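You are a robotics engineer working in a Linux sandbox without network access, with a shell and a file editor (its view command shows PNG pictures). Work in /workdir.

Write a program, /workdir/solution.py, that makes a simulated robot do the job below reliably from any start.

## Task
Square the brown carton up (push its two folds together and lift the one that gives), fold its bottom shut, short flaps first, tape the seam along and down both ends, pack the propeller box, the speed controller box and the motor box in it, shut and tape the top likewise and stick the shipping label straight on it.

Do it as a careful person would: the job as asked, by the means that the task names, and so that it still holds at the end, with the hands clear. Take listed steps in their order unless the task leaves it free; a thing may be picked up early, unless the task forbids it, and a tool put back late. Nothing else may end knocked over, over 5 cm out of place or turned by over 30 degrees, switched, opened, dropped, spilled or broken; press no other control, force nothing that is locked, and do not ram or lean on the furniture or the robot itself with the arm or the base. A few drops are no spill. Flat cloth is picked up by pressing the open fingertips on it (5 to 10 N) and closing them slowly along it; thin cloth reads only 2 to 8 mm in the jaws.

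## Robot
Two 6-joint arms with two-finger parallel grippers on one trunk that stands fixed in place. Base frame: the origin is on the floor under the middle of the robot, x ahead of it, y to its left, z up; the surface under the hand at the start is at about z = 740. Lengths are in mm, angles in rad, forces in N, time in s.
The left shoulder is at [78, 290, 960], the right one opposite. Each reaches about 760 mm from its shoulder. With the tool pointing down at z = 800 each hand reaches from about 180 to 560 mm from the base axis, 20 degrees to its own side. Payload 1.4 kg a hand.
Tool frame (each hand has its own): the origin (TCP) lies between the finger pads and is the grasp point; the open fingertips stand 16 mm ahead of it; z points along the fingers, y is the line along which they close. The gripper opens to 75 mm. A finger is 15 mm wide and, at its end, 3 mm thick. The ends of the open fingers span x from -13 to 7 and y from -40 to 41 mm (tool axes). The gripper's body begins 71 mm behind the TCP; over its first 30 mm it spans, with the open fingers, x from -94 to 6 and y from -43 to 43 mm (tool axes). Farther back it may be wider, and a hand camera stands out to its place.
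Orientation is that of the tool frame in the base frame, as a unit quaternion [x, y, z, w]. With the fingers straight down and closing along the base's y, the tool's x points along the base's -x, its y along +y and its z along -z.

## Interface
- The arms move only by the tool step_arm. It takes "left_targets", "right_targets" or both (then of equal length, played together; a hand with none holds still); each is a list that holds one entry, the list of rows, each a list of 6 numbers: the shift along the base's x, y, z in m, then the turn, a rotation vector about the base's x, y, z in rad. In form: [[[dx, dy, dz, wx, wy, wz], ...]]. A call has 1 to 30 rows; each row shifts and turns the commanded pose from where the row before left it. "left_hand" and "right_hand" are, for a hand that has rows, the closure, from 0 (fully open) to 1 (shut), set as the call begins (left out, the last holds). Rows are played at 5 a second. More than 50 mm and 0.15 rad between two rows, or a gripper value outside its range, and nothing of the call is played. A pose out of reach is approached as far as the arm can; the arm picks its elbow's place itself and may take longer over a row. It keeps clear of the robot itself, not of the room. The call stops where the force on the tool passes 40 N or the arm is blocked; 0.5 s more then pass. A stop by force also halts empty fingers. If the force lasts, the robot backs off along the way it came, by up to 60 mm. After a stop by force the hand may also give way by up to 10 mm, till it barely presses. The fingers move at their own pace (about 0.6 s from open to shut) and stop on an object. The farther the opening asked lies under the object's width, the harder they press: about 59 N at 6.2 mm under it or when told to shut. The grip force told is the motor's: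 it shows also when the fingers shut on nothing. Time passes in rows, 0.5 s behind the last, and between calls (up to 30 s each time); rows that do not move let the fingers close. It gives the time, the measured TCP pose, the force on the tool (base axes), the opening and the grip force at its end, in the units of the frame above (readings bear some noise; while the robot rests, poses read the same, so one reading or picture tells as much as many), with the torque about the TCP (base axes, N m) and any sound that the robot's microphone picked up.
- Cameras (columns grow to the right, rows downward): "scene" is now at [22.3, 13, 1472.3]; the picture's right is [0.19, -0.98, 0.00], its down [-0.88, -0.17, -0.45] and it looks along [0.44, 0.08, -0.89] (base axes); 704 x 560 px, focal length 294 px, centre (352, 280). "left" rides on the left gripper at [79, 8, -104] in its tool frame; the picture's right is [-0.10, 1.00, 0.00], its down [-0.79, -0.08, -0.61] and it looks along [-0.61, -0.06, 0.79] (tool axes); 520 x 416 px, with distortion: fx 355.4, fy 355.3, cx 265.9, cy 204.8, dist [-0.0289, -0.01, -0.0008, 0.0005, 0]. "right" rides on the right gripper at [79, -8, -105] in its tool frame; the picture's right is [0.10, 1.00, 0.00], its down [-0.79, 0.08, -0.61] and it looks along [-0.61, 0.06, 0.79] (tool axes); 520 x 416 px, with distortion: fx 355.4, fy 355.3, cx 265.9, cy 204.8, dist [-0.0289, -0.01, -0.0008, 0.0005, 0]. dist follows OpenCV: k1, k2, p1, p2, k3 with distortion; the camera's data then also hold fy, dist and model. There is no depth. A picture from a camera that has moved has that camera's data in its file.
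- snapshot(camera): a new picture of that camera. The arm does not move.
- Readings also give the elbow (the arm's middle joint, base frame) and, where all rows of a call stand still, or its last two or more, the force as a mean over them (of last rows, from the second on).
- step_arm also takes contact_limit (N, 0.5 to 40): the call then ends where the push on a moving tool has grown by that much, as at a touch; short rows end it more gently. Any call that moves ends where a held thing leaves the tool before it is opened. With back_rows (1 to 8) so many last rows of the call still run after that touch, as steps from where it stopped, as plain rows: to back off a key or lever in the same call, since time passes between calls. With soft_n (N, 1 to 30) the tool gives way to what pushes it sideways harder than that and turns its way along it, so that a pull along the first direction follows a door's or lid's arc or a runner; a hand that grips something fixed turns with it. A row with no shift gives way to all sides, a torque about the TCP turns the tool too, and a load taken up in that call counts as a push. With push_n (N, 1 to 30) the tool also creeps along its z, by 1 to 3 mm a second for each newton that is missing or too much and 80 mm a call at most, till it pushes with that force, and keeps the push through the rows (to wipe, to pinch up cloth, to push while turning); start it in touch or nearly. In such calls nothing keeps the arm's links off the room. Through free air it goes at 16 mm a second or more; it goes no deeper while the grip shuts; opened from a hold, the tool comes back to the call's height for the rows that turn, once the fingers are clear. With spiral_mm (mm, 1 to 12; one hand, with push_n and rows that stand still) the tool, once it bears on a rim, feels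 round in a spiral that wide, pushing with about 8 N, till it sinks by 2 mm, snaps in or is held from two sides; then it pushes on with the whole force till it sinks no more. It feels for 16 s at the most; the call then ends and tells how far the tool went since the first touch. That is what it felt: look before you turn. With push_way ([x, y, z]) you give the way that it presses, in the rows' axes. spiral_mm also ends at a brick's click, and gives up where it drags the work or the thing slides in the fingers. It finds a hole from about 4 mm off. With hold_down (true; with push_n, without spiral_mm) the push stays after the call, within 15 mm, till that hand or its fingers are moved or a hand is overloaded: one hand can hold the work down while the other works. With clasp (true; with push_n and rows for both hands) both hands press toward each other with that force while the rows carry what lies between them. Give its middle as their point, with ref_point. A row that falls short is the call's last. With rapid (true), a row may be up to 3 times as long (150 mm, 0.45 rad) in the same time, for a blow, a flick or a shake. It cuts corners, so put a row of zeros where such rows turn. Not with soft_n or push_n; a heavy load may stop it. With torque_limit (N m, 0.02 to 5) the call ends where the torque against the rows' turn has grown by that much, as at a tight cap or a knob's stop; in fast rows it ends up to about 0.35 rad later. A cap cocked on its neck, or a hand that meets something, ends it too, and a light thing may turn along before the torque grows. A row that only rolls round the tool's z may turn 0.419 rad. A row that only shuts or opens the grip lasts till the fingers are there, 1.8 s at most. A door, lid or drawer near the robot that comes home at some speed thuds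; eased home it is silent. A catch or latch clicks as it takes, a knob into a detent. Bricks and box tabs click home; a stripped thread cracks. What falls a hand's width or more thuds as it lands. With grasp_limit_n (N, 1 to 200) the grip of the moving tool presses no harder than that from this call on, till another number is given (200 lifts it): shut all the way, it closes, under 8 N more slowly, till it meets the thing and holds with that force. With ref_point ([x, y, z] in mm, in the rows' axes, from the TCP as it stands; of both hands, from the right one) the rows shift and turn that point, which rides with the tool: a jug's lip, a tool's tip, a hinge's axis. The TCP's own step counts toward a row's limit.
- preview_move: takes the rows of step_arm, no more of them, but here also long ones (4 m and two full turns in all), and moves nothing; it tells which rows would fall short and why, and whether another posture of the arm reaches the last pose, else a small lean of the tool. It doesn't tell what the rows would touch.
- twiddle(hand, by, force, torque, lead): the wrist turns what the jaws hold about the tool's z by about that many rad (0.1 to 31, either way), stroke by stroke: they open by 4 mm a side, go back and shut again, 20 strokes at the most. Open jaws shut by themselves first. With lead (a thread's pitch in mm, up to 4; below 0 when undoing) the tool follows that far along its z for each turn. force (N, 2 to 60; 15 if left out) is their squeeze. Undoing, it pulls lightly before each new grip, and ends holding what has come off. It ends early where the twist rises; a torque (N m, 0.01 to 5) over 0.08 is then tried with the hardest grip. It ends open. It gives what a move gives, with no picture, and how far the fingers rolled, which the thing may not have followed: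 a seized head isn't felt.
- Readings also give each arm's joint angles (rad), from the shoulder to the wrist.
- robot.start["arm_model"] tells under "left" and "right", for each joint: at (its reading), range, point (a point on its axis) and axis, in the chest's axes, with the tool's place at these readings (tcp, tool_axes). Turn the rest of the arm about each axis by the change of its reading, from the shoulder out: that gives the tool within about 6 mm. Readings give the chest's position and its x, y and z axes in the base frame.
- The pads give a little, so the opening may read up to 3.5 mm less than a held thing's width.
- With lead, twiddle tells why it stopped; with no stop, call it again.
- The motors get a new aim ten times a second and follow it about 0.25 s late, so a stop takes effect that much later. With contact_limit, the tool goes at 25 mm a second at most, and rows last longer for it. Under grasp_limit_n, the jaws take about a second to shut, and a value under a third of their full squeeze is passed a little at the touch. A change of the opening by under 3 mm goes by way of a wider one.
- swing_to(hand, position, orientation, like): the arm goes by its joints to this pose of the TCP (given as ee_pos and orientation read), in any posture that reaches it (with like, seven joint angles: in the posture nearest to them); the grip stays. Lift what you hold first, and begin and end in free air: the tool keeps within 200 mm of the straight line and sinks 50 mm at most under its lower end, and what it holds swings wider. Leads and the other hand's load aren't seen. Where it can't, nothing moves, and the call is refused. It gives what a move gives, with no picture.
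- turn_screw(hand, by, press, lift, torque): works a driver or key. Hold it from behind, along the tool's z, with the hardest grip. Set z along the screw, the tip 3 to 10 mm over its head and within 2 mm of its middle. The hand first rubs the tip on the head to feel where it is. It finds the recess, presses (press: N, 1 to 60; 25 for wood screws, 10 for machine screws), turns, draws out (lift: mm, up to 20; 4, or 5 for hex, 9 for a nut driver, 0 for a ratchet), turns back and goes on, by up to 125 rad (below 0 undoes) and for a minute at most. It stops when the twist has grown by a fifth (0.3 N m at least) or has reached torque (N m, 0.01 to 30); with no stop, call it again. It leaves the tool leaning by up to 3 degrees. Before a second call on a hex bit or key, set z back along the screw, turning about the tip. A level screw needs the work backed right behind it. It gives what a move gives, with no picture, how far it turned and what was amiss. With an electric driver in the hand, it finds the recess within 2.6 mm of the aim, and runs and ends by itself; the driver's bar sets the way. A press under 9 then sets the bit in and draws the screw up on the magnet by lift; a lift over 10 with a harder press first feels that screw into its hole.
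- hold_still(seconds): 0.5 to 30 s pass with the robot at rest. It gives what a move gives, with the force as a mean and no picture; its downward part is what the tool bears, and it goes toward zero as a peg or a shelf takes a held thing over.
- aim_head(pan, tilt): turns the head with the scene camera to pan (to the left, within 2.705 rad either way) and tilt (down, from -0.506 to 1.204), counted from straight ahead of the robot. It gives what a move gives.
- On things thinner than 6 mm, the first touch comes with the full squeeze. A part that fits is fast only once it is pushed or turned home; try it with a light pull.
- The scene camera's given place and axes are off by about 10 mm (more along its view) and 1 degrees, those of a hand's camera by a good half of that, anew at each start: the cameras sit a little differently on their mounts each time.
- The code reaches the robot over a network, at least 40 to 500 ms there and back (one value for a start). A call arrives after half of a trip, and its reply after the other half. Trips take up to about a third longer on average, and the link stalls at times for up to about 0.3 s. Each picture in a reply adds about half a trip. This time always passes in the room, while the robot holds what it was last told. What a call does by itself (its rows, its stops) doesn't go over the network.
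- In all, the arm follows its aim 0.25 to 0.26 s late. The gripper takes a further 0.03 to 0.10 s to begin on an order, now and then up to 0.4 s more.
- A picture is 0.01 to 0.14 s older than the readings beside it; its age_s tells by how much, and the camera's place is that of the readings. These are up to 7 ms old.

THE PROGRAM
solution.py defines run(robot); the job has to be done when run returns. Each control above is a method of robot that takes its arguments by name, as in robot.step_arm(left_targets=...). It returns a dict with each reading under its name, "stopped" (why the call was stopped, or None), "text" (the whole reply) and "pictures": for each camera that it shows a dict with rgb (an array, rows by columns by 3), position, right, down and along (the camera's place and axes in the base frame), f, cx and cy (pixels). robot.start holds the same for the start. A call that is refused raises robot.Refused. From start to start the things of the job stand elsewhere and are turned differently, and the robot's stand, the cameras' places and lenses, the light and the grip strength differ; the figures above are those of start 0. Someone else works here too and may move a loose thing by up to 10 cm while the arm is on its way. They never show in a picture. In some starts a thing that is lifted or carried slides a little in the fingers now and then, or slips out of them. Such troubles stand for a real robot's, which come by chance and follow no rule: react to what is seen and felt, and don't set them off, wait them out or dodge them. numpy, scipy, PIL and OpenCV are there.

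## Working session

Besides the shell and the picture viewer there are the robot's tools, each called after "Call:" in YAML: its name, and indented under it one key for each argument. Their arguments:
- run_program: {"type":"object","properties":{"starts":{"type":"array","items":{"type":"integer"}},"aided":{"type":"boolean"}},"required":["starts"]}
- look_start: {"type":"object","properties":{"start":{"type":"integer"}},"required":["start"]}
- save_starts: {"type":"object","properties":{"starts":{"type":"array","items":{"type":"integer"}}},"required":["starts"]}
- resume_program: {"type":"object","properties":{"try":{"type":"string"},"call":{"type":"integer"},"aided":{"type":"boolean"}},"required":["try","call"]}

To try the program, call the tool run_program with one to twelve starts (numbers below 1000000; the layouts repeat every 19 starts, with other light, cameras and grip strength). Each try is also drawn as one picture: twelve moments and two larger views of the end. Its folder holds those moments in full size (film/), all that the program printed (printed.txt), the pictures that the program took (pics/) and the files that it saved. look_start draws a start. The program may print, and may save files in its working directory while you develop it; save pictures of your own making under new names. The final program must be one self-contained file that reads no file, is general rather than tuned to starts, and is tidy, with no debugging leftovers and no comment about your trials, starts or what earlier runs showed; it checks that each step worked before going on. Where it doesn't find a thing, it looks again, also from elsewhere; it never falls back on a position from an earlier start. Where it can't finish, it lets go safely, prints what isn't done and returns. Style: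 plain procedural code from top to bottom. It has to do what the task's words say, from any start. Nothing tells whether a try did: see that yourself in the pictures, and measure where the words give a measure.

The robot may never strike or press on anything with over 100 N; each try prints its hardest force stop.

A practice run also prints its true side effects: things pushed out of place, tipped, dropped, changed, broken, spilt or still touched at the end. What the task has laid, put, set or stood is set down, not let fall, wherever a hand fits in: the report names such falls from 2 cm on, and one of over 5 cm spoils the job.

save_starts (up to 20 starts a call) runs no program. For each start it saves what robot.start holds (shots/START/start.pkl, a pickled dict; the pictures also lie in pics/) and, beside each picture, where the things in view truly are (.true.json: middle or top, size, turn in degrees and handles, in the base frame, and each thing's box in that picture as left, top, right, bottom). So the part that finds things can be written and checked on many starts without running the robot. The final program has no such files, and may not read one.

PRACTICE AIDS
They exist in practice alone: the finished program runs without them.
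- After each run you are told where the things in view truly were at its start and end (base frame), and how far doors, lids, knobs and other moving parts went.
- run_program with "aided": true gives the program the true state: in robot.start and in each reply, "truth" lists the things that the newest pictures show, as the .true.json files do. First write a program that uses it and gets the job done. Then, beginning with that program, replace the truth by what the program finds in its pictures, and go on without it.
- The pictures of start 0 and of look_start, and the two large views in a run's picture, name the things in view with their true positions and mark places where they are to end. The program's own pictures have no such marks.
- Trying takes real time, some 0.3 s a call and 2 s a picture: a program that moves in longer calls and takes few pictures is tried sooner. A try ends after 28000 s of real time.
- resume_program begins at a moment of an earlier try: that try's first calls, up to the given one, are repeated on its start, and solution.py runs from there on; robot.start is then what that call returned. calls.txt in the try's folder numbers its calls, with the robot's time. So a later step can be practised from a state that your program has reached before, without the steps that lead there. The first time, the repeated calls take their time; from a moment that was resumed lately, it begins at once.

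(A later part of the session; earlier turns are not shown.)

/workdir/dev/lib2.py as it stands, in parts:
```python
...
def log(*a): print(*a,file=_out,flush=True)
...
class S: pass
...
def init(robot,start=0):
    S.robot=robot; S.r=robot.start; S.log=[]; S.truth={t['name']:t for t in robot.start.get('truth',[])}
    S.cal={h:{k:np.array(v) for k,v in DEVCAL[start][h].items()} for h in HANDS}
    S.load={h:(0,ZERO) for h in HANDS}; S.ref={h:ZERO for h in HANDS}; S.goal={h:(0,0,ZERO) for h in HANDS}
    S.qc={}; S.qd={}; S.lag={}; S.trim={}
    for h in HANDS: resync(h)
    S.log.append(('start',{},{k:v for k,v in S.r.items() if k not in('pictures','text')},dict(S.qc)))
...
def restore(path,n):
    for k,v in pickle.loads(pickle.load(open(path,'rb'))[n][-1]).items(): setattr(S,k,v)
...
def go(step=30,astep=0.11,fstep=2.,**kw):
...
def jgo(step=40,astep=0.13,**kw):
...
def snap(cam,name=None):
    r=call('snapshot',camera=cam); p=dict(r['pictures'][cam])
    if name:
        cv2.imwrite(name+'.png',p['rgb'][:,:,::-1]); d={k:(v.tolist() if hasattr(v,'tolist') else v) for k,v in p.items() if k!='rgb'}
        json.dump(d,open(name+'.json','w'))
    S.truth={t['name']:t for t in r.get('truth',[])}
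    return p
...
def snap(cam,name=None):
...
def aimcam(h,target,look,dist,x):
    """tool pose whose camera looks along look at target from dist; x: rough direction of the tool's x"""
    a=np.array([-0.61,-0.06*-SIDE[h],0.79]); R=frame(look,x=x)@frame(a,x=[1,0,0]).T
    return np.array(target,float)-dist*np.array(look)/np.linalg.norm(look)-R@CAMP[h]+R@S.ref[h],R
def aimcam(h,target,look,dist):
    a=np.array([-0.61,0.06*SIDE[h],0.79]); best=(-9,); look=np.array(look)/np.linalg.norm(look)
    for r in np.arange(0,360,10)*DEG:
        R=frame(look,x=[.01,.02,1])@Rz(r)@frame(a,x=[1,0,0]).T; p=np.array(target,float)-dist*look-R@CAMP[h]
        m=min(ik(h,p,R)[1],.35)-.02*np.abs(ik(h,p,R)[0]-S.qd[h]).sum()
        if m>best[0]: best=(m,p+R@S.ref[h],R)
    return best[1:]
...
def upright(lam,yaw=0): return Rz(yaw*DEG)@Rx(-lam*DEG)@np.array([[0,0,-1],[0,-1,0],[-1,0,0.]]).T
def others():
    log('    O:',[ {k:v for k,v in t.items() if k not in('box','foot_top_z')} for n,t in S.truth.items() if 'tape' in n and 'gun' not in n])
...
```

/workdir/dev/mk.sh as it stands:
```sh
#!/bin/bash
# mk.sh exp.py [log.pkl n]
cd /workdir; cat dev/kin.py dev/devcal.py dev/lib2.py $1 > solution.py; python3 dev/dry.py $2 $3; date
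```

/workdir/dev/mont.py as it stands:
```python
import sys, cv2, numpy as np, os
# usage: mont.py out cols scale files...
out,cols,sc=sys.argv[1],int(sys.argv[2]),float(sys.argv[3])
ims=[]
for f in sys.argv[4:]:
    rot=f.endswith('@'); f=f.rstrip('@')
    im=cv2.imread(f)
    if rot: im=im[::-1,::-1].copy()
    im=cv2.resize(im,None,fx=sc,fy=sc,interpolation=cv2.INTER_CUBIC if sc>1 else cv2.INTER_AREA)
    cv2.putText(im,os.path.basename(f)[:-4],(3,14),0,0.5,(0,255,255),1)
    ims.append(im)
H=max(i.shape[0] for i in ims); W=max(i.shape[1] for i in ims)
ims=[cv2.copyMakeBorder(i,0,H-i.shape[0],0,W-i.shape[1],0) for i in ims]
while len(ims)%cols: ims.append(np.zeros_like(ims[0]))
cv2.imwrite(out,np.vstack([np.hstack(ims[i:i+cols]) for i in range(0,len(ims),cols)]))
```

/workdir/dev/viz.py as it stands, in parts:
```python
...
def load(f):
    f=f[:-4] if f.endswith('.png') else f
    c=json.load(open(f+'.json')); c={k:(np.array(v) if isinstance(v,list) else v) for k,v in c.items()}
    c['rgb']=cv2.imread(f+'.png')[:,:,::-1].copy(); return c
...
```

View /tmp/m.png

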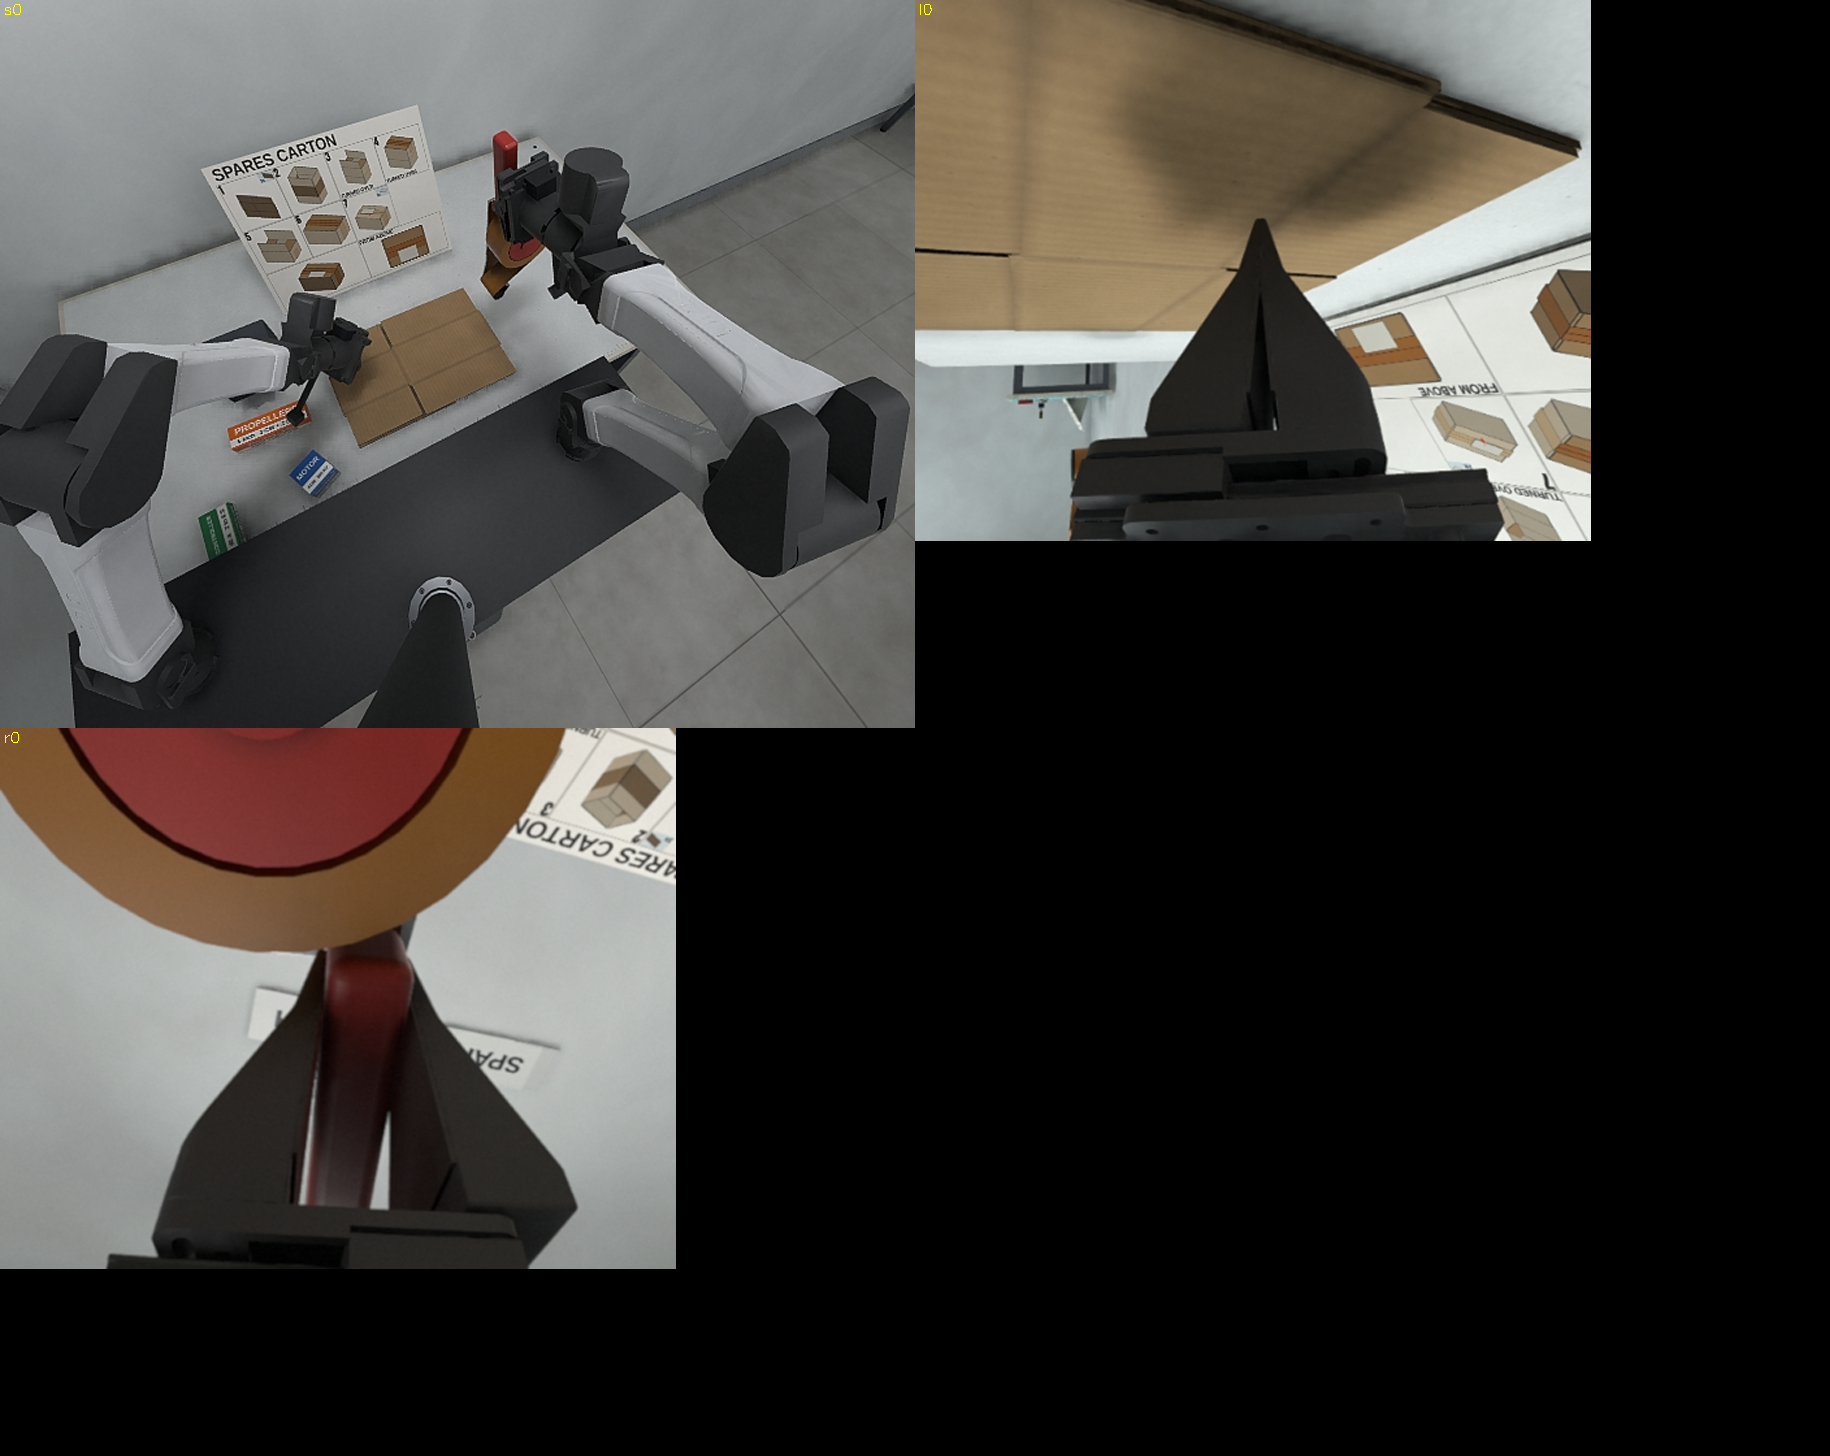

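```bash
cd /workdir; ls runs/013_start0 runs/014_start0 runs/015_start0 runs/011_start0 runs/010_start0 pics; cat dev/zoom.py dev/crop.py
```

```text
pics:

runs/010_start0:
a0.json
a0.png
a110.json
a110.png
a130.json
a130.png
a45.json
a45.png
a90.json
a90.png
b110.json
b110.png
b130.json
b130.png
b45.json
b45.png
b90.json
b90.png
calls.txt
film
film.png
l0.json
l0.png
l110.json
l110.png
l130.json
l130.png
l90.json
l90.png
log.pkl
out.txt
pics
printed.txt
r0.json
r0.png
r110.json
r110.png
r130.json
r130.png
r90.json
r90.png
solution.py

runs/011_start0:
a105.json
a105.png
a120.json
a120.png
a20.json
a20.png
a30.json
a30.png
a45.json
a45.png
a60.json
a60.png
a75.json
a75.png
a90.json
a90.png
b105.json
b105.png
b30.json
b30.png
b45.json
b45.png
b60.json
b60.png
b75.json
b75.png
b90.json
b90.png
calls.txt
film
film.png
l60.json
l60.png
l90.json
l90.png
log.pkl
out.txt
pics
printed.txt
r60.json
r60.png
r90.json
r90.png
solution.py

runs/013_start0:
film
film.png
out.txt
pics
printed.txt
solution.py

runs/014_start0:
calls.txt
film
film.png
g0.json
g0.png
g1.json
g1.png
g2.json
g2.png
g3.json
g3.png
g4.json
g4.png
g5.json
g5.png
log.pkl
out.txt
pics
printed.txt
solution.py

runs/015_start0:
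a0.json
a0.png
a1.json
a1.png
b190.json
b190.png
b220.json
b220.png
b250.json
b250.png
b280.json
b280.png
c0.json
c0.png
c1.json
c1.png
c2.json
c2.png
calls.txt
film
film.png
grasp0.json
grasp0.png
grasp1.json
grasp1.png
la0.json
la0.png
la1.json
la1.png
lb190.json
lb190.png
lb220.json
lb220.png
lb250.json
lb250.png
lb280.json
lb280.png
lc0.json
lc0.png
lc1.json
lc1.png
lc2.json
lc2.png
log.pkl
out.txt
pics
printed.txt
solution.py
import sys, cv2, numpy as np, os
# zoom.py out cols u v half scale files
out,cols,u,v,hw,sc=sys.argv[1],int(sys.argv[2]),int(sys.argv[3]),int(sys.argv[4]),int(sys.argv[5]),float(sys.argv[6]); ims=[]
for f in sys.argv[7:]:
    im=cv2.imread(f)[max(0,v-hw):v+hw,u-hw:u+hw]; im=cv2.resize(im,None,fx=sc,fy=sc,interpolation=cv2.INTER_CUBIC)
    im=(255*(im/255.)**0.7).astype(np.uint8); cv2.putText(im,os.path.basename(f)[:-4],(3,14),0,0.5,(0,255,255),1); ims.append(im)
while len(ims)%cols: ims.append(np.zeros_like(ims[0]))
cv2.imwrite(out,np.vstack([np.hstack(ims[i:i+cols]) for i in range(0,len(ims),cols)]))
import sys, cv2, numpy as np, os
sys.path.insert(0,'/workdir/dev')
from viz import *
# crop.py out cols cx cy cz halfwidth_mm outpx files... : scene pictures re-aimed at a point; hand pictures scaled
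out,cols=sys.argv[1],int(sys.argv[2]); P=np.array([float(a) for a in sys.argv[3:6]]); hw=float(sys.argv[6]); px=int(sys.argv[7])
ims=[]
for f in sys.argv[8:]:
    c=load(f); py=int(px*0.8)
    if c['rgb'].shape[1]==704:
        a=P-c['position']; D=np.linalg.norm(a); a/=D; r=np.array([0,-1.,0]); r-=a*(r@a); r/=np.linalg.norm(r); d=np.cross(a,r)
        U,V=np.meshgrid((np.arange(px)-px/2)*2*hw/px,(np.arange(py)-py/2)*2*hw/px)
        uv=project(c,P+U[...,None]*r+V[...,None]*d).astype(np.float32)
        im=cv2.remap(c['rgb'][:,:,::-1].copy(),uv[...,0],uv[...,1],cv2.INTER_CUBIC)
    else: im=cv2.resize(c['rgb'][:,:,::-1],(px,py),interpolation=cv2.INTER_AREA)
    im=(255*(im/255.)**0.8).astype(np.uint8)
    cv2.putText(im,os.path.basename(f)[:-4],(3,14),0,0.5,(0,255,255),1); ims.append(im)
while len(ims)%cols: ims.append(np.zeros_like(ims[0]))
cv2.imwrite(out,np.vstack([np.hstack(ims[i:i+cols]) for i in range(0,len(ims),cols)]))
```

```bash
cd /workdir; python3 dev/mont.py /tmp/m.png 3 1.2 runs/014_start0/g?.png
```

```text
(no output)
```

View /tmp/m.png

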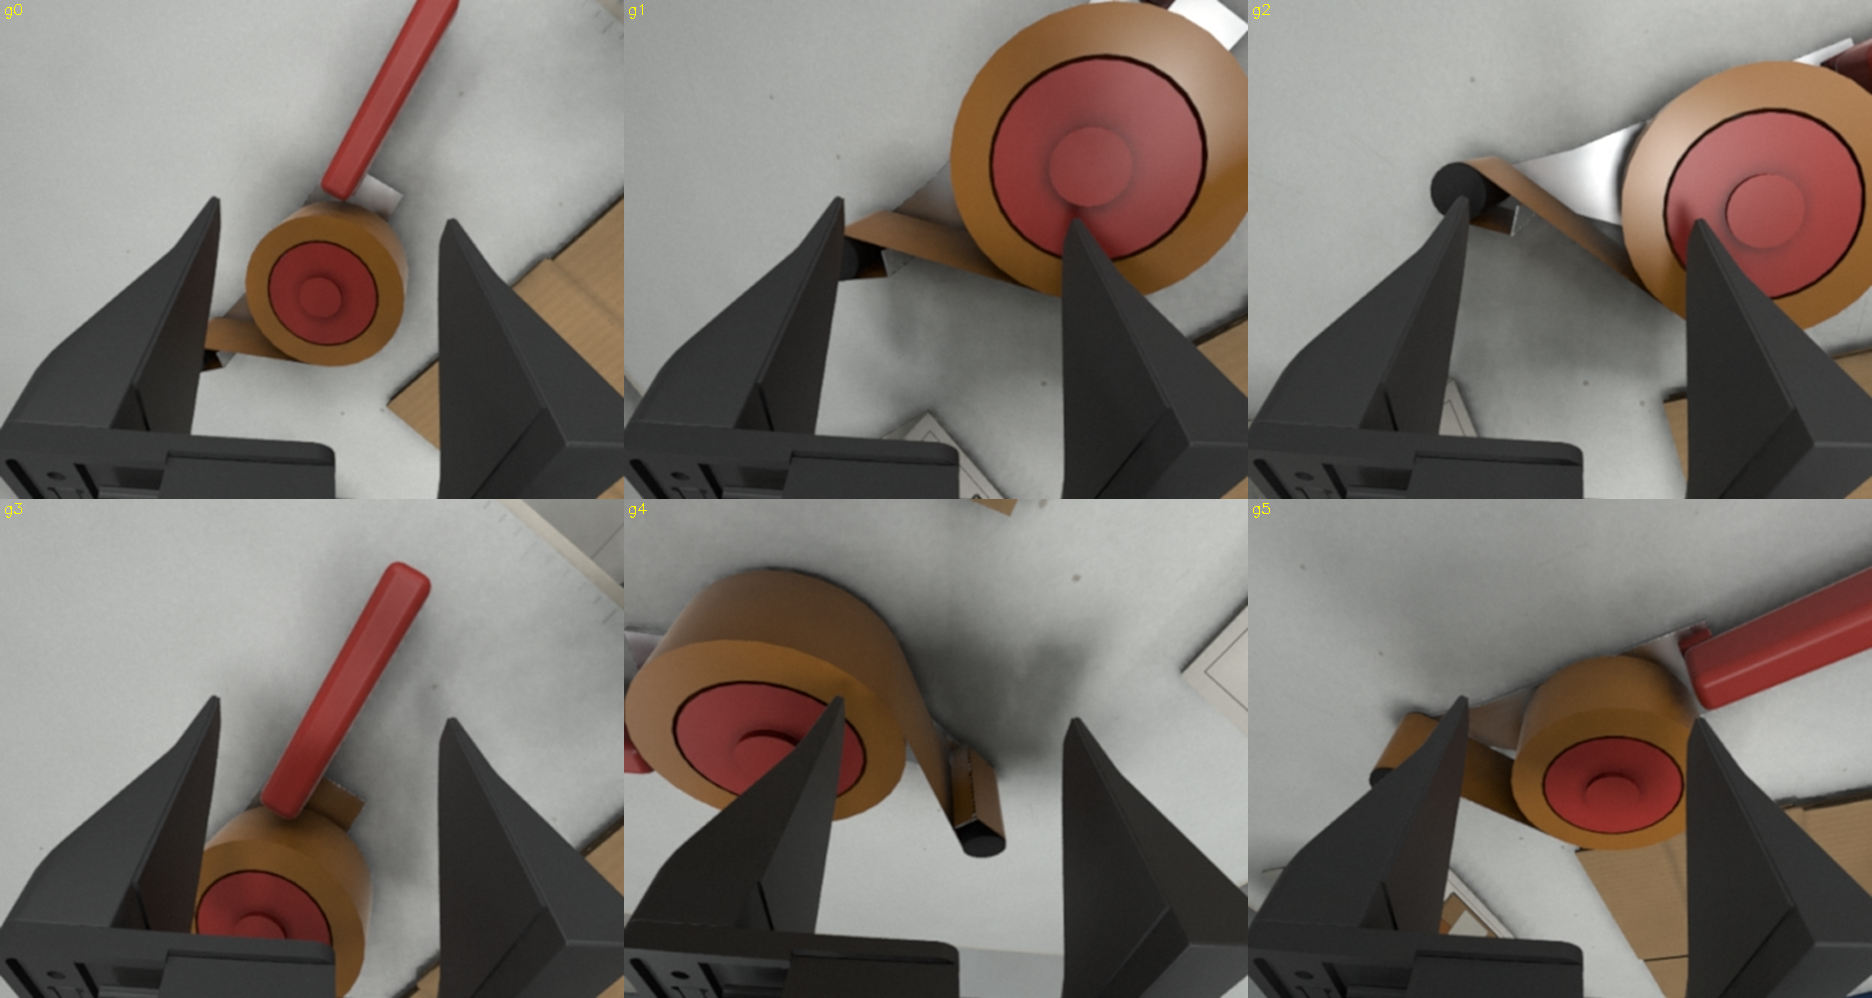

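```bash
cd /workdir; cat dev/e8.py; cat > dev/e10.py <<'E'
def look(n):
    snap('scene',n); others()
def run(robot):
    init(robot); restore('/workdir/runs/015_start0/log.pkl',18)
    S.load['right']=(.45,S.load['right'][1])
    def R(l): return upright(l)@S.Rg
    go(left=(S.goal['left'][0]+[0,0,60],)); 
    p,Rl=aimcam('left',[400,-260,760],[.1,-1,-.5],400); jgo(left=(p,Rl))
    for k,(l,F,z,y0,y1) in enumerate(((30,10,762,-300,-220),(30,10,762,-200,-280),(55,10,762,-300,-240),(30,10,753,-420,-360))):
        go(right=([400,y0,800],R(l)),step=20)
        go(right=([400,y0,z],),step=8); go(right=([400,y0,z],None,[0,0,-F]),still=12); snap('left','l%d'%k)
        go(right=([400,y1,z],None,[0,0,-F]),step=6,still=3); snap('left','m%d'%k)
        go(right=([400,y1,z],))
        go(right=([400,y1,800],),step=8,still=3); look('a%d'%k); snap('left','n%d'%k)
E
dev/mk.sh dev/e10.py /workdir/runs/015_start0/log.pkl 18
```

```text
def look(n):
    snap('scene',n); guncheck(); others(); snap('left','l'+n); guncheck(); tr('carton$')
def run(robot):
    init(robot); call('aim_head',pan=-0.5,tilt=1.1)
    park_gun(); take_gun()
    def R(l): return upright(l)@S.Rg
    jgo(right=([400,-310,830],R(10)),still=3)
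    ref('left',TIP); RL=Rz(-60*DEG)@Ry(-35*DEG)@DOWN
    jgo(left=([390,-40,790],RL),left_hand=1); go(left=([390,-40,750],),step=8); go(left=([390,-40,748],None,[0,0,-12]),still=2)
    look('a0')
    go(right=([400,-310,763],),step=8); go(right=([400,-310,764],None,[0,0,-6]),still=3); look('a1')
    for y in (-280,-250,-220,-190):
        go(right=([400,y,764],None,[0,0,-6]),step=6,still=3); look('b%d'%-y)
    go(right=([400,-190,790],),step=6,still=3); look('c0')
    go(right=([400,-170,810],R(-20)),step=6,still=3); look('c1')
    go(right=([400,-150,830],R(-50)),step=6,still=3); look('c2')
time 74.80000000000001
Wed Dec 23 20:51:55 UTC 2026
```

Call:
resume_program:
  try: "015_start0"
  call: 18
  aided: true

```text
start 0: the program ran to its end; ended at 135 s after 42 calls; force stops 0; side effects: sc gun is still touched; picture: runs/018_start0/film.png
truly, at the start (base frame, mm): brown carton middle [365.0, -80.0, 742.0], turned -90.0 degrees; propeller box middle [365.0, 155.0, 754.0], turned -93.0 degrees; brown carton inside top [323.0, -80.0, 813.0], turned -90.0 degrees; speed controller box middle [222.0, 278.0, 753.0], turned 2.0 degrees; motor box middle [237.0, 108.0, 761.0], turned -65.0 degrees; shipping label middle [468.0, 150.0, 815.0], turned -90.0 degrees; brown carton left bottom flap middle [285.0, -45.0, 748.0], turned to 0.0 degrees (shut 90.0, open 0.0); brown carton left wall middle [365.0, -45.0, 748.0], turned to 2.0 degrees (shut 90.0, open 0.0); brown carton front bottom flap middle [281.0, -80.0, 742.0], turned to 0.0 degrees (shut 90.0, open 0.0); brown carton left top flap middle [445.0, -45.0, 748.0], turned to 0.0 degrees (shut 90.0, open 0.0); brown carton front top flap middle [449.0, -80.0, 742.0], turned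 to 0.0 degrees (shut 90.0, open 0.0); brown carton back bottom flap middle [281.0, -220.0, 751.0], turned to 0.0 degrees (shut 90.0, open 0.0); brown carton back wall middle [365.0, -220.0, 751.0], turned to 178.0 degrees (shut 90.0, open 0.0); brown carton back top flap middle [449.0, -220.0, 751.0], turned to 0.0 degrees (shut 90.0, open 0.0); label feeder middle [501.0, 150.0, 777.0], turned -90.0 degrees; carton leaflet middle [699.0, -150.0, 873.0], turned -90.0 degrees
truly, at the end (base frame, mm): propeller box middle [365.0, 155.0, 754.0], turned -93.0 degrees; brown carton inside top [321.0, -79.0, 813.0], turned -90.0 degrees; speed controller box middle [222.0, 278.0, 753.0], turned 2.0 degrees; motor box middle [237.0, 108.0, 761.0], turned -65.0 degrees; shipping label middle [468.0, 150.0, 815.0], turned -90.0 degrees; red tape gun middle [399.0, -339.0, 950.0], turned -89.0 degrees; brown carton left wall middle [363.0, -43.0, 748.0], turned to 2.0 degrees (shut 90.0, open 0.0); brown carton left top flap middle [443.0, -43.0, 748.0], turned to 0.0 degrees (shut 90.0, open 0.0); brown carton front top flap middle [447.0, -78.0, 742.0], turned to 0.1 degrees (shut 90.0, open 0.0); brown carton left bottom flap middle [283.0, -44.0, 748.0], turned to 0.0 degrees (shut 90.0, open 0.0); brown carton front bottom flap middle [280.0, -79.0, 742.0], turned to 0.0 degrees (shut 90.0, open 0.0); label feeder middle [501.0, 150.0, 777.0], turned -90.0 degrees; brown carton back wall middle [364.0, -218.0, 751.0], turned to 178.0 degrees (shut 90.0, open 0.0); brown carton back top flap middle [448.0, -218.0, 751.0], turned to 0.0 degrees (shut 90.0, open 0.0); brown carton back bottom flap middle [281.0, -219.0, 751.0], turned to 0.0 degrees (shut 90.0, open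 0.0); carton leaflet middle [699.0, -150.0, 873.0], turned -90.0 degrees
truly, parts that move: brown carton left bottom flap turns from 90 (shut) to 0 (open) degrees: 0 at the start, 0 to 0 on the way, 0 at the end; brown carton left wall turns from 90 (shut) to 0 (open) degrees: 2 at the start, 2 to 2 on the way, 2 at the end; brown carton front bottom flap turns from 90 (shut) to 0 (open) degrees: 0 at the start, 0 to 0 on the way, 0 at the end; brown carton left top flap turns from 90 (shut) to 0 (open) degrees: 0 at the start, 0 to 0 on the way, 0 at the end; brown carton front top flap turns from 90 (shut) to 0 (open) degrees: 0 at the start, 0 to 0.1 on the way, 0.1 at the end; brown carton back bottom flap turns from 90 (shut) to 0 (open) degrees: 0 at the start, 0 to 0 on the way, 0 at the end; brown carton back wall turns from 90 (shut) to 0 (open) degrees: 178 at the start, 178 to 178 on the way, 178 at the end; brown carton back top flap turns from 90 (shut) to 0 (open) degrees: 0 at the start, 0 to 0 on the way, 0 at the end
```

```bash
cd /workdir; cat runs/018_start0/out.txt; D=runs/018_start0; python3 dev/mont.py /tmp/m.png 4 0.9 $D/m0.png $D/m1.png $D/m2.png $D/m3.png $D/n0.png $D/n1.png $D/n2.png $D/n3.png
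```

```text
  1    53  l [390. -40. 808.] e [-0.8  0.3 -0.9] [ 0.3  0.2 -0.5] push [ 0.2 -0.2 -0. ] w0 
  2    55  l [379. -29. 866.] e [-0.1  1.6 -2.2] [0.4 0.2 0.3] push [-0.2  0.   0.7] w0 
  3    57  r [ 400. -300.  800.] e [-2.2  0.2 -3.3] [-0.4  0.7  0.3] push [ 2.  -0.9 -1.6] w22 
  4    59  r [ 400. -300.  762.] e [-0.6 -2.4  0.2] [-0.5 -0.1 -0.3] push [ 1.7 -0.6 -2.1] w22 
  5    63  r [ 400. -300.  762.] e [-2.4 -1.1 -2.7] [-0.4  0.3  0.2] push [  1.   -0.6 -11.2] w22 
  7    68  r [ 400. -220.  762.] e [ -7.7 -23.   -0.4] [-3.7  1.3 -2.1] push [-2.1  2.1 -8.7] w22 
  9    71  r [ 400. -220.  762.] e [-0.4 -7.2  0.5] [-0.6 -0.3 -1.6] push [-1.   0.9  0. ] w22 
 10    74  r [ 400. -220.  800.] e [ 0.2 -2.8  2.2] [ 0.3 -0.4 -1.4] push [-0.5  0.6  0.4] w22 
    O: []
 13    76  r [ 400. -200.  800.] e [-1.2 -0.7 -2.7] [-0.2  0.2  0.3] push [-0.2 -0.1  0.1] w22 
 14    79  r [ 400. -200.  762.] e [ 8.3 13.1  6. ] [ 3.1 -1.9 -0.1] push [-1.5 -0.5 -0.4] w22 
 15    83  r [ 400. -200.  762.] e [ 8.2 25.3  1.5] [ 5.5 -1.9  0.4] push [-0.3 -1.  -9.4] w22 
 17    88  r [ 400. -280.  762.] e [ 2.3  6.  -0.5] [ 0.8 -0.5  1.1] push [  0.4  -0.7 -10.8] w22 
 19    91  r [ 400. -280.  762.] e [-0.2 -0.9 -0.7] [-0.2  0.   0.6] push [-2.   0.7  1.4] w22 
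 20    93  r [ 400. -280.  800.] e [ 0.5 -0.9  1.4] [-0.2 -0.2  0.4] push [-0.9  0.4  0.5] w22 
    O: []
 23    96  r [ 400. -300.  800.] e [-0.7 -3.7  0.8] [ 1.  -1.  -1.6] push [-2.3  2.2  1.4] w22 
 24    99  r [ 400. -300.  762.] e [-3.9 -6.7  1.4] [-0.1 -0.6 -1.7] push [-0.5  0.9 -0.1] w22 
 25   103  r [ 400. -300.  762.] e [-1.3 -2.4 -2.2] [-0.   0.1 -0. ] push [-1.1  0.6 -9.5] w22 
 27   107  r [ 400. -240.  762.] e [-25.9 -45.   -0.8] [-3.5  1.1 -7.8] push [-4.2  9.8 -1.9] w22 
 29   110  r [ 400. -240.  762.] e [-25.  -45.    0.2] [-3.8  1.2 -7.6] push [-2.8 10.2  7.8] w22 
 30   113  r [ 400. -240.  800.] e [-32.9 -54.3  -5.6] [-6.8  3.4 -7.6] push [-0.6 10.9  8.7] w22 
    O: []
 33   117  r [ 400. -420.  800.] e [ 2.2 -2.6  2.3] [ 0.2 -1.1 -0.6] push [-8.4  4.8  7.3] w22 
 34   119  r [ 400. -420.  753.] e [3.2 1.2 1. ] [ 0.4 -0.6  0.3] push [-8.3  4.1  7.6] w22 
 35   124  r [ 400. -420.  753.] e [7.9 1.6 4.3] [ 0.9 -1.4  0.2] push [-9.7  5.  -0.4] w22 
 37   128  r [ 400. -360.  753.] e [  2.1 -10.3   4.2] [-1.1 -0.4 -1.3] push [-7.4  4.8 -3. ] w22 
 39   131  r [ 400. -360.  753.] e [ 2.1 -4.4  1.8] [ 0.3 -0.5 -1.6] push [-5.2  3.   4.8] w22 
 40   134  r [ 400. -360.  800.] e [ 2.5 -1.4  3.7] [ 0.7 -1.1 -1.1] push [-2.9  1.6  2.3] w22 
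    O: []
```

View /tmp/m.png

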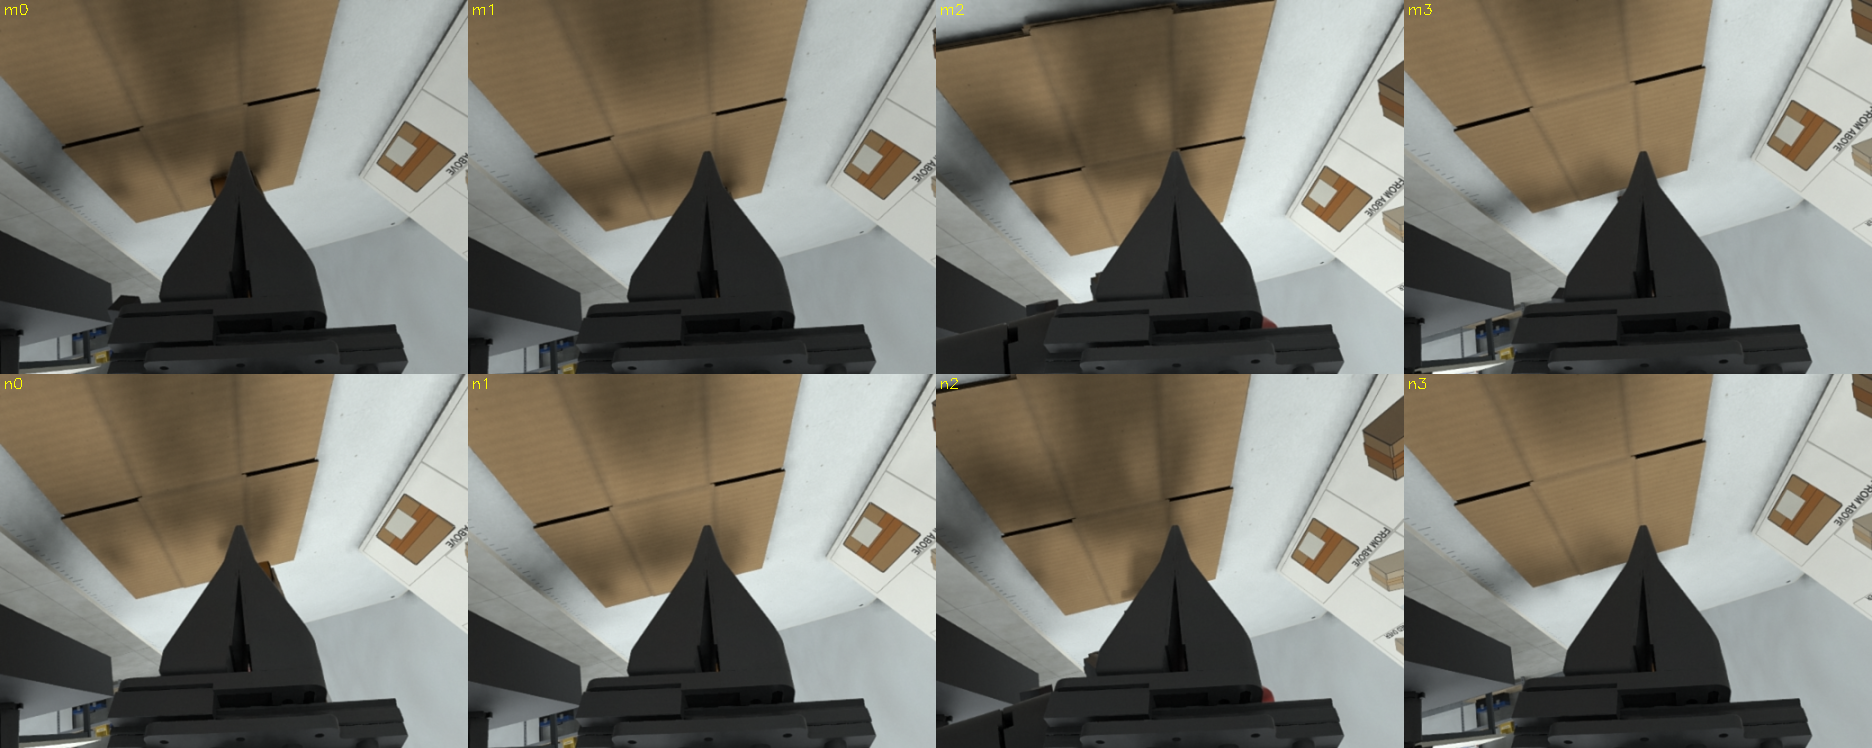

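```bash
cd /workdir; D=runs/018_start0; python3 dev/crop.py /tmp/m.png 4 380 -270 760 170 450 $D/a?.png; cat dev/e6.py; cat runs/012_start0/out.txt | cut -c1-200
```

```text
def RL(a): return Rx(-a*DEG)@DOWN   # pointing to -y
def RR(a): return Rx(a*DEG)@DOWN    # pointing to +y
def look(n=None):
    snap('scene',n); tr('wall','carton$'); 
def run(robot):
    init(robot); restore('/workdir/runs/009_start0/log.pkl',14)
    ref('right',TIP+[0,6,0])
    A=np.array([365,-19,743.7]); L=np.array([365,-15,740.])
    def C(t): return A+[0,-210-140*np.cos(t*DEG),140*np.sin(t*DEG)]
    def to(t,F,**kw):
        d=A-C(t); d/=np.linalg.norm(d)
        go(left=(L,None,[0,-F*d[1],-3]),right=(C(t),None,F*d),step=6,**kw)
    to(2,6); to(8,6)
    for F in (6,9,12,15,18):
        to(8,F,still=3); look()
        if S.truth['brown carton left wall']['now']>4: break
    for t,F in ((14,12),(20,9),(30,7),(45,7),(60,7),(75,6),(90,6),(105,6),(120,6)):
        to(t,F,still=2); look('a%d'%t)
        if t in (60,90): snap('left','l%d'%t); snap('right','r%d'%t)
    for t,F in ((105,4),(90,3),(75,2),(60,1),(45,0),(30,0)):
        to(t,F,still=2); look('b%d'%t)
  1    37  l [365. -15. 740.] e [ 3.1 -1.8  4.2] [-1.1 -0.5 -0. ] push [-0.4 -6.5 -4.4] w0 
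  1    37  r [ 365. -369.  749.] e [-2.   0.5  0. ] [ 0.5  0.5 -0.7] push [-0.   7.2 -1.3] w6 
  2    39  l [365. -15. 740.] e [ 3.1 -1.8  4.2] [-1.1 -0.5 -0. ] push [-0.4 -6.5 -4.4] w0 
  2    39  r [ 365. -368.  763.] e [-2.1  0.1 -3.8] [ 0.6  0.6 -0.7] push [-0.   7.3 -1. ] w6 
  3    41  l [365. -15. 740.] e [ 3.2 -2.   4.1] [-1.1 -0.4  0. ] push [-0.4 -6.5 -4.4] w0 
  3    41  r [ 365. -368.  763.] e [-2.1  0.1 -3.8] [ 0.6  0.6 -0.7] push [-0.   7.3 -1. ] w6 
    T: back wall=178.0; brown carton [366.0, -124.0, 745.0] y-89.0 t2; left wall=2.0
  5    43  l [365. -15. 740.] e [ 3.1 -2.3  3.7] [-1.  -0.5  0.1] push [-0.4 -9.  -3.8] w0 
  5    43  r [ 365. -368.  763.] e [-2.7  0.4 -2.1] [ 0.3  0.5 -0.5] push [ 0.1  9.9 -0.9] w6 
    T: back wall=178.0; brown carton [366.0, -124.0, 746.0] y-89.0 t2; left wall=2.0
  7    46  l [365. -15. 740.] e [ 3.6 -2.3  3.6] [-0.9 -0.5  0.2] push [ -0.4 -11.9  -3.6] w0 
  7    46  r [ 365. -368.  763.] e [-2.9 -0.3 -2.5] [ 0.   0.6 -0.4] push [ 0.2 13.  -0.9] w6 
    T: back wall=178.0; brown carton [366.0, -124.0, 746.0] y-89.0 t2; left wall=2.0
  9    48  l [365. -15. 740.] e [ 3.5 -2.9  3.4] [-0.8 -0.7  0.1] push [ -0.4 -14.4  -3.1] w0 
  9    48  r [ 365. -368.  763.] e [-2.9 -0.6 -2.8] [-0.2  0.6 -0.3] push [ 0.2 15.8 -0.8] w6 
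    T: back wall=178.0; brown carton [366.0, -124.0, 746.0] y-89.0 t2; left wall=2.0
 11    51  l [365. -15. 740.] e [ 4.9 -3.3  3.7] [-0.8 -0.9  0.3] push [ -0.5 -17.1  -2.9] w0 
 11    51  r [ 365. -368.  763.] e [-4.3  0.3 -2.7] [-0.2  1.  -0.1] push [ 0.4 18.4 -0.6] w6 
    T: back wall=172.2; brown carton [366.0, -124.0, 742.0] y-89.0 t0; left wall=7.8
 13    54  l [365. -15. 740.] e [ 4.3 -2.7  4. ] [-0.9 -0.6  0.2] push [ -0.4 -11.8  -3.6] w0 
 13    54  r [ 365. -365.  778.] e [-4.9 -0.3 -3.6] [ 0.2  1.  -0.1] push [ 0.5 13.2 -1.5] w6 
    T: back wall=167.0; brown carton [366.0, -124.0, 742.0] y-89.0 t0; left wall=13.0
 15    57  l [365. -15. 740.] e [ 4.2 -2.1  4.1] [-1.  -0.5  0.2] push [-0.4 -9.3 -4.2] w0 
 15    57  r [ 365. -361.  792.] e [-5.4 -0.6 -3.7] [ 0.1  1.3 -0.1] push [ 0.7 10.  -1.4] w6 
    T: back wall=161.5; brown carton [366.0, -125.0, 742.0] y-89.0 t0; left wall=18.6
 17    60  l [365. -15. 740.] e [ 4.9 -1.8  2.3] [-0.5 -0.7  0.4] push [-0.5 -6.7 -3.3] w0 
 17    60  r [ 365. -350.  814.] e [-5.7  0.9 -2.2] [-0.   1.7  0.3] push [ 1.1  6.4 -0.6] w7 
    T: back wall=151.0; brown carton [366.0, -124.0, 742.0] y-89.0 t0; left wall=29.0
 19    63  l [365. -15. 740.] e [ 4.5 -1.1  1.1] [-0.2 -0.5  0.5] push [-0.5 -6.6 -3.1] w0 
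 19    63  r [ 365. -328.  843.] e [-6.5  8.7  5.4] [ 2.3  2.7 -0.7] push [ 0.8  5.3 -3.1] w7 
    T: back wall=131.1; brown carton [366.0, -124.0, 742.0] y-89.0 t0; left wall=48.9
 21    66  l [365. -15. 740.] e [ 3.8 -1.8  1.1] [-0.3 -0.5  0.4] push [-0.4 -5.9 -2.8] w0 
 21    66  r [ 365. -299.  865.] e [-6.4  9.7  4.3] [ 2.3  2.8 -0.7] push [ 0.7  4.  -2.7] w7 
    T: back wall=115.7; brown carton [366.0, -124.0, 742.0] y-89.0 t0; left wall=64.3
 25    71  l [365. -15. 740.] e [ 4.5 -1.2  0.9] [-0.2 -0.4  0.5] push [-0.4 -5.2 -3.1] w0 
 25    71  r [ 365. -265.  879.] e [-6.   8.8  1.8] [ 2.2  2.7 -0.6] push [ 0.5  2.9 -2.6] w7 
    T: back wall=101.2; brown carton [366.0, -125.0, 742.0] y-89.0 t0; left wall=78.8; right wall=78.8
 27    75  l [365. -15. 740.] e [ 3.8 -1.8  1. ] [-0.2 -0.4  0.4] push [-0.3 -4.6 -2.8] w0 
 27    75  r [ 365. -229.  884.] e [-1.7  8.3  0.7] [ 2.1  1.2 -0.4] push [-0.4  2.  -2.4] w7 
    T: back wall=86.3; brown carton [366.0, -125.0, 743.0] y-89.0 t1; left wall=93.7; right wall=93.7
 31    80  l [365. -15. 740.] e [ 4.1 -2.1  1.3] [-0.3 -0.4  0.4] push [-0.4 -4.3 -2.9] w0 
 31    80  r [ 365. -193.  879.] e [-1.2  7.  -0.9] [ 1.8  1.1 -0.2] push [-0.5  1.9 -2.7] w7 
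    T: back wall=71.2; brown carton [366.0, -125.0, 743.0] y-89.0 t1; left wall=108.8; right wall=108.8
 33    83  l [365. -15. 740.] e [ 3.7 -2.1  1.3] [-0.2 -0.2  0.5] push [-0.3 -4.2 -2.9] w0 
 33    83  r [ 365. -159.  865.] e [-4.2 -2.5 -5.5] [-0.8  1.   0.1] push [ 0.4  5.1 -3.2] w7 
    T: back wall=47.8; brown carton [361.0, -146.0, 750.0] y-91.0 t4; left wall=132.2; right wall=132.2
 35    86  l [365. -15. 740.] e [ 3.1 -2.1  0.8] [-0.3 -0.   0.5] push [-0.3 -2.8 -3. ] w0 
 35    86  r [ 365. -193.  879.] e [-2.3  4.2 -0.8] [0.6 0.2 1. ] push [ 0.5  0.5 -0.6] w7 
    T: back wall=67.7; brown carton [363.0, -139.0, 742.0] y-91.0 t0; left wall=112.3; right wall=112.3
 37    90  l [365. -15. 740.] e [ 3.9 -2.4  1.1] [-0.3 -0.2  0.5] push [-0.3 -2.1 -3. ] w0 
 37    90  r [ 365. -229.  884.] e [-2.2  3.9 -0.9] [0.7 0.5 0.6] push [ 0.3  0.4 -0.2] w7 
    T: back wall=82.2; brown carton [363.0, -139.0, 742.0] y-91.0 t0; left wall=97.8; right wall=97.8
 39    93  l [365. -15. 740.] e [ 3.5 -2.3  1.1] [-0.3 -0.   0.5] push [-0.2 -1.4 -3. ] w0 
 39    93  r [ 365. -265.  879.] e [-1.6  5.   4.1] [1.2 0.4 0.2] push [ 0.3  0.1 -1. ] w7 
    T: back wall=96.7; brown carton [363.0, -139.0, 742.0] y-91.0 t0; left wall=83.3; right wall=83.3
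 41    97  l [365. -15. 740.] e [ 3.5 -2.3  1.1] [-0.3 -0.   0.5] push [-0.2 -0.6 -3.1] w0 
 41    97  r [ 365. -299.  865.] e [-1.8  4.4  8.4] [ 1.5  0.9 -0.2] push [ 0.6  0.4 -2.4] w7 
    T: back wall=111.5; brown carton [363.0, -139.0, 742.0] y-91.0 t0; left wall=68.5; right wall=68.5
 43   100  l [365. -15. 740.] e [ 3.9 -2.5  1.4] [-0.3 -0.1  0.5] push [-0.2  0.3 -3.1] w0 
 43   100  r [ 365. -328.  843.] e [-1.6 -1.5  9.3] [ 0.7  0.6 -0.4] push [ 0.6  2.5 -4.2] w7 
    T: back wall=128.9; brown carton [363.0, -139.0, 742.0] y-91.0 t0; left wall=51.1; right wall=51.1
 45   104  l [365. -15. 740.] e [ 3.5 -2.6  1.6] [-0.4  0.   0.4] push [-0.2  0.2 -3.2] w0 
 45   104  r [ 365. -350.  814.] e [ 1.3 -2.8  0.5] [-0.7 -0.6  0.2] push [-0.   0.6 -0.2] w7 
    T: back wall=134.5; brown carton [361.0, -131.0, 768.0] y-89.0 t15; left wall=45.5; right wall=45.5
```

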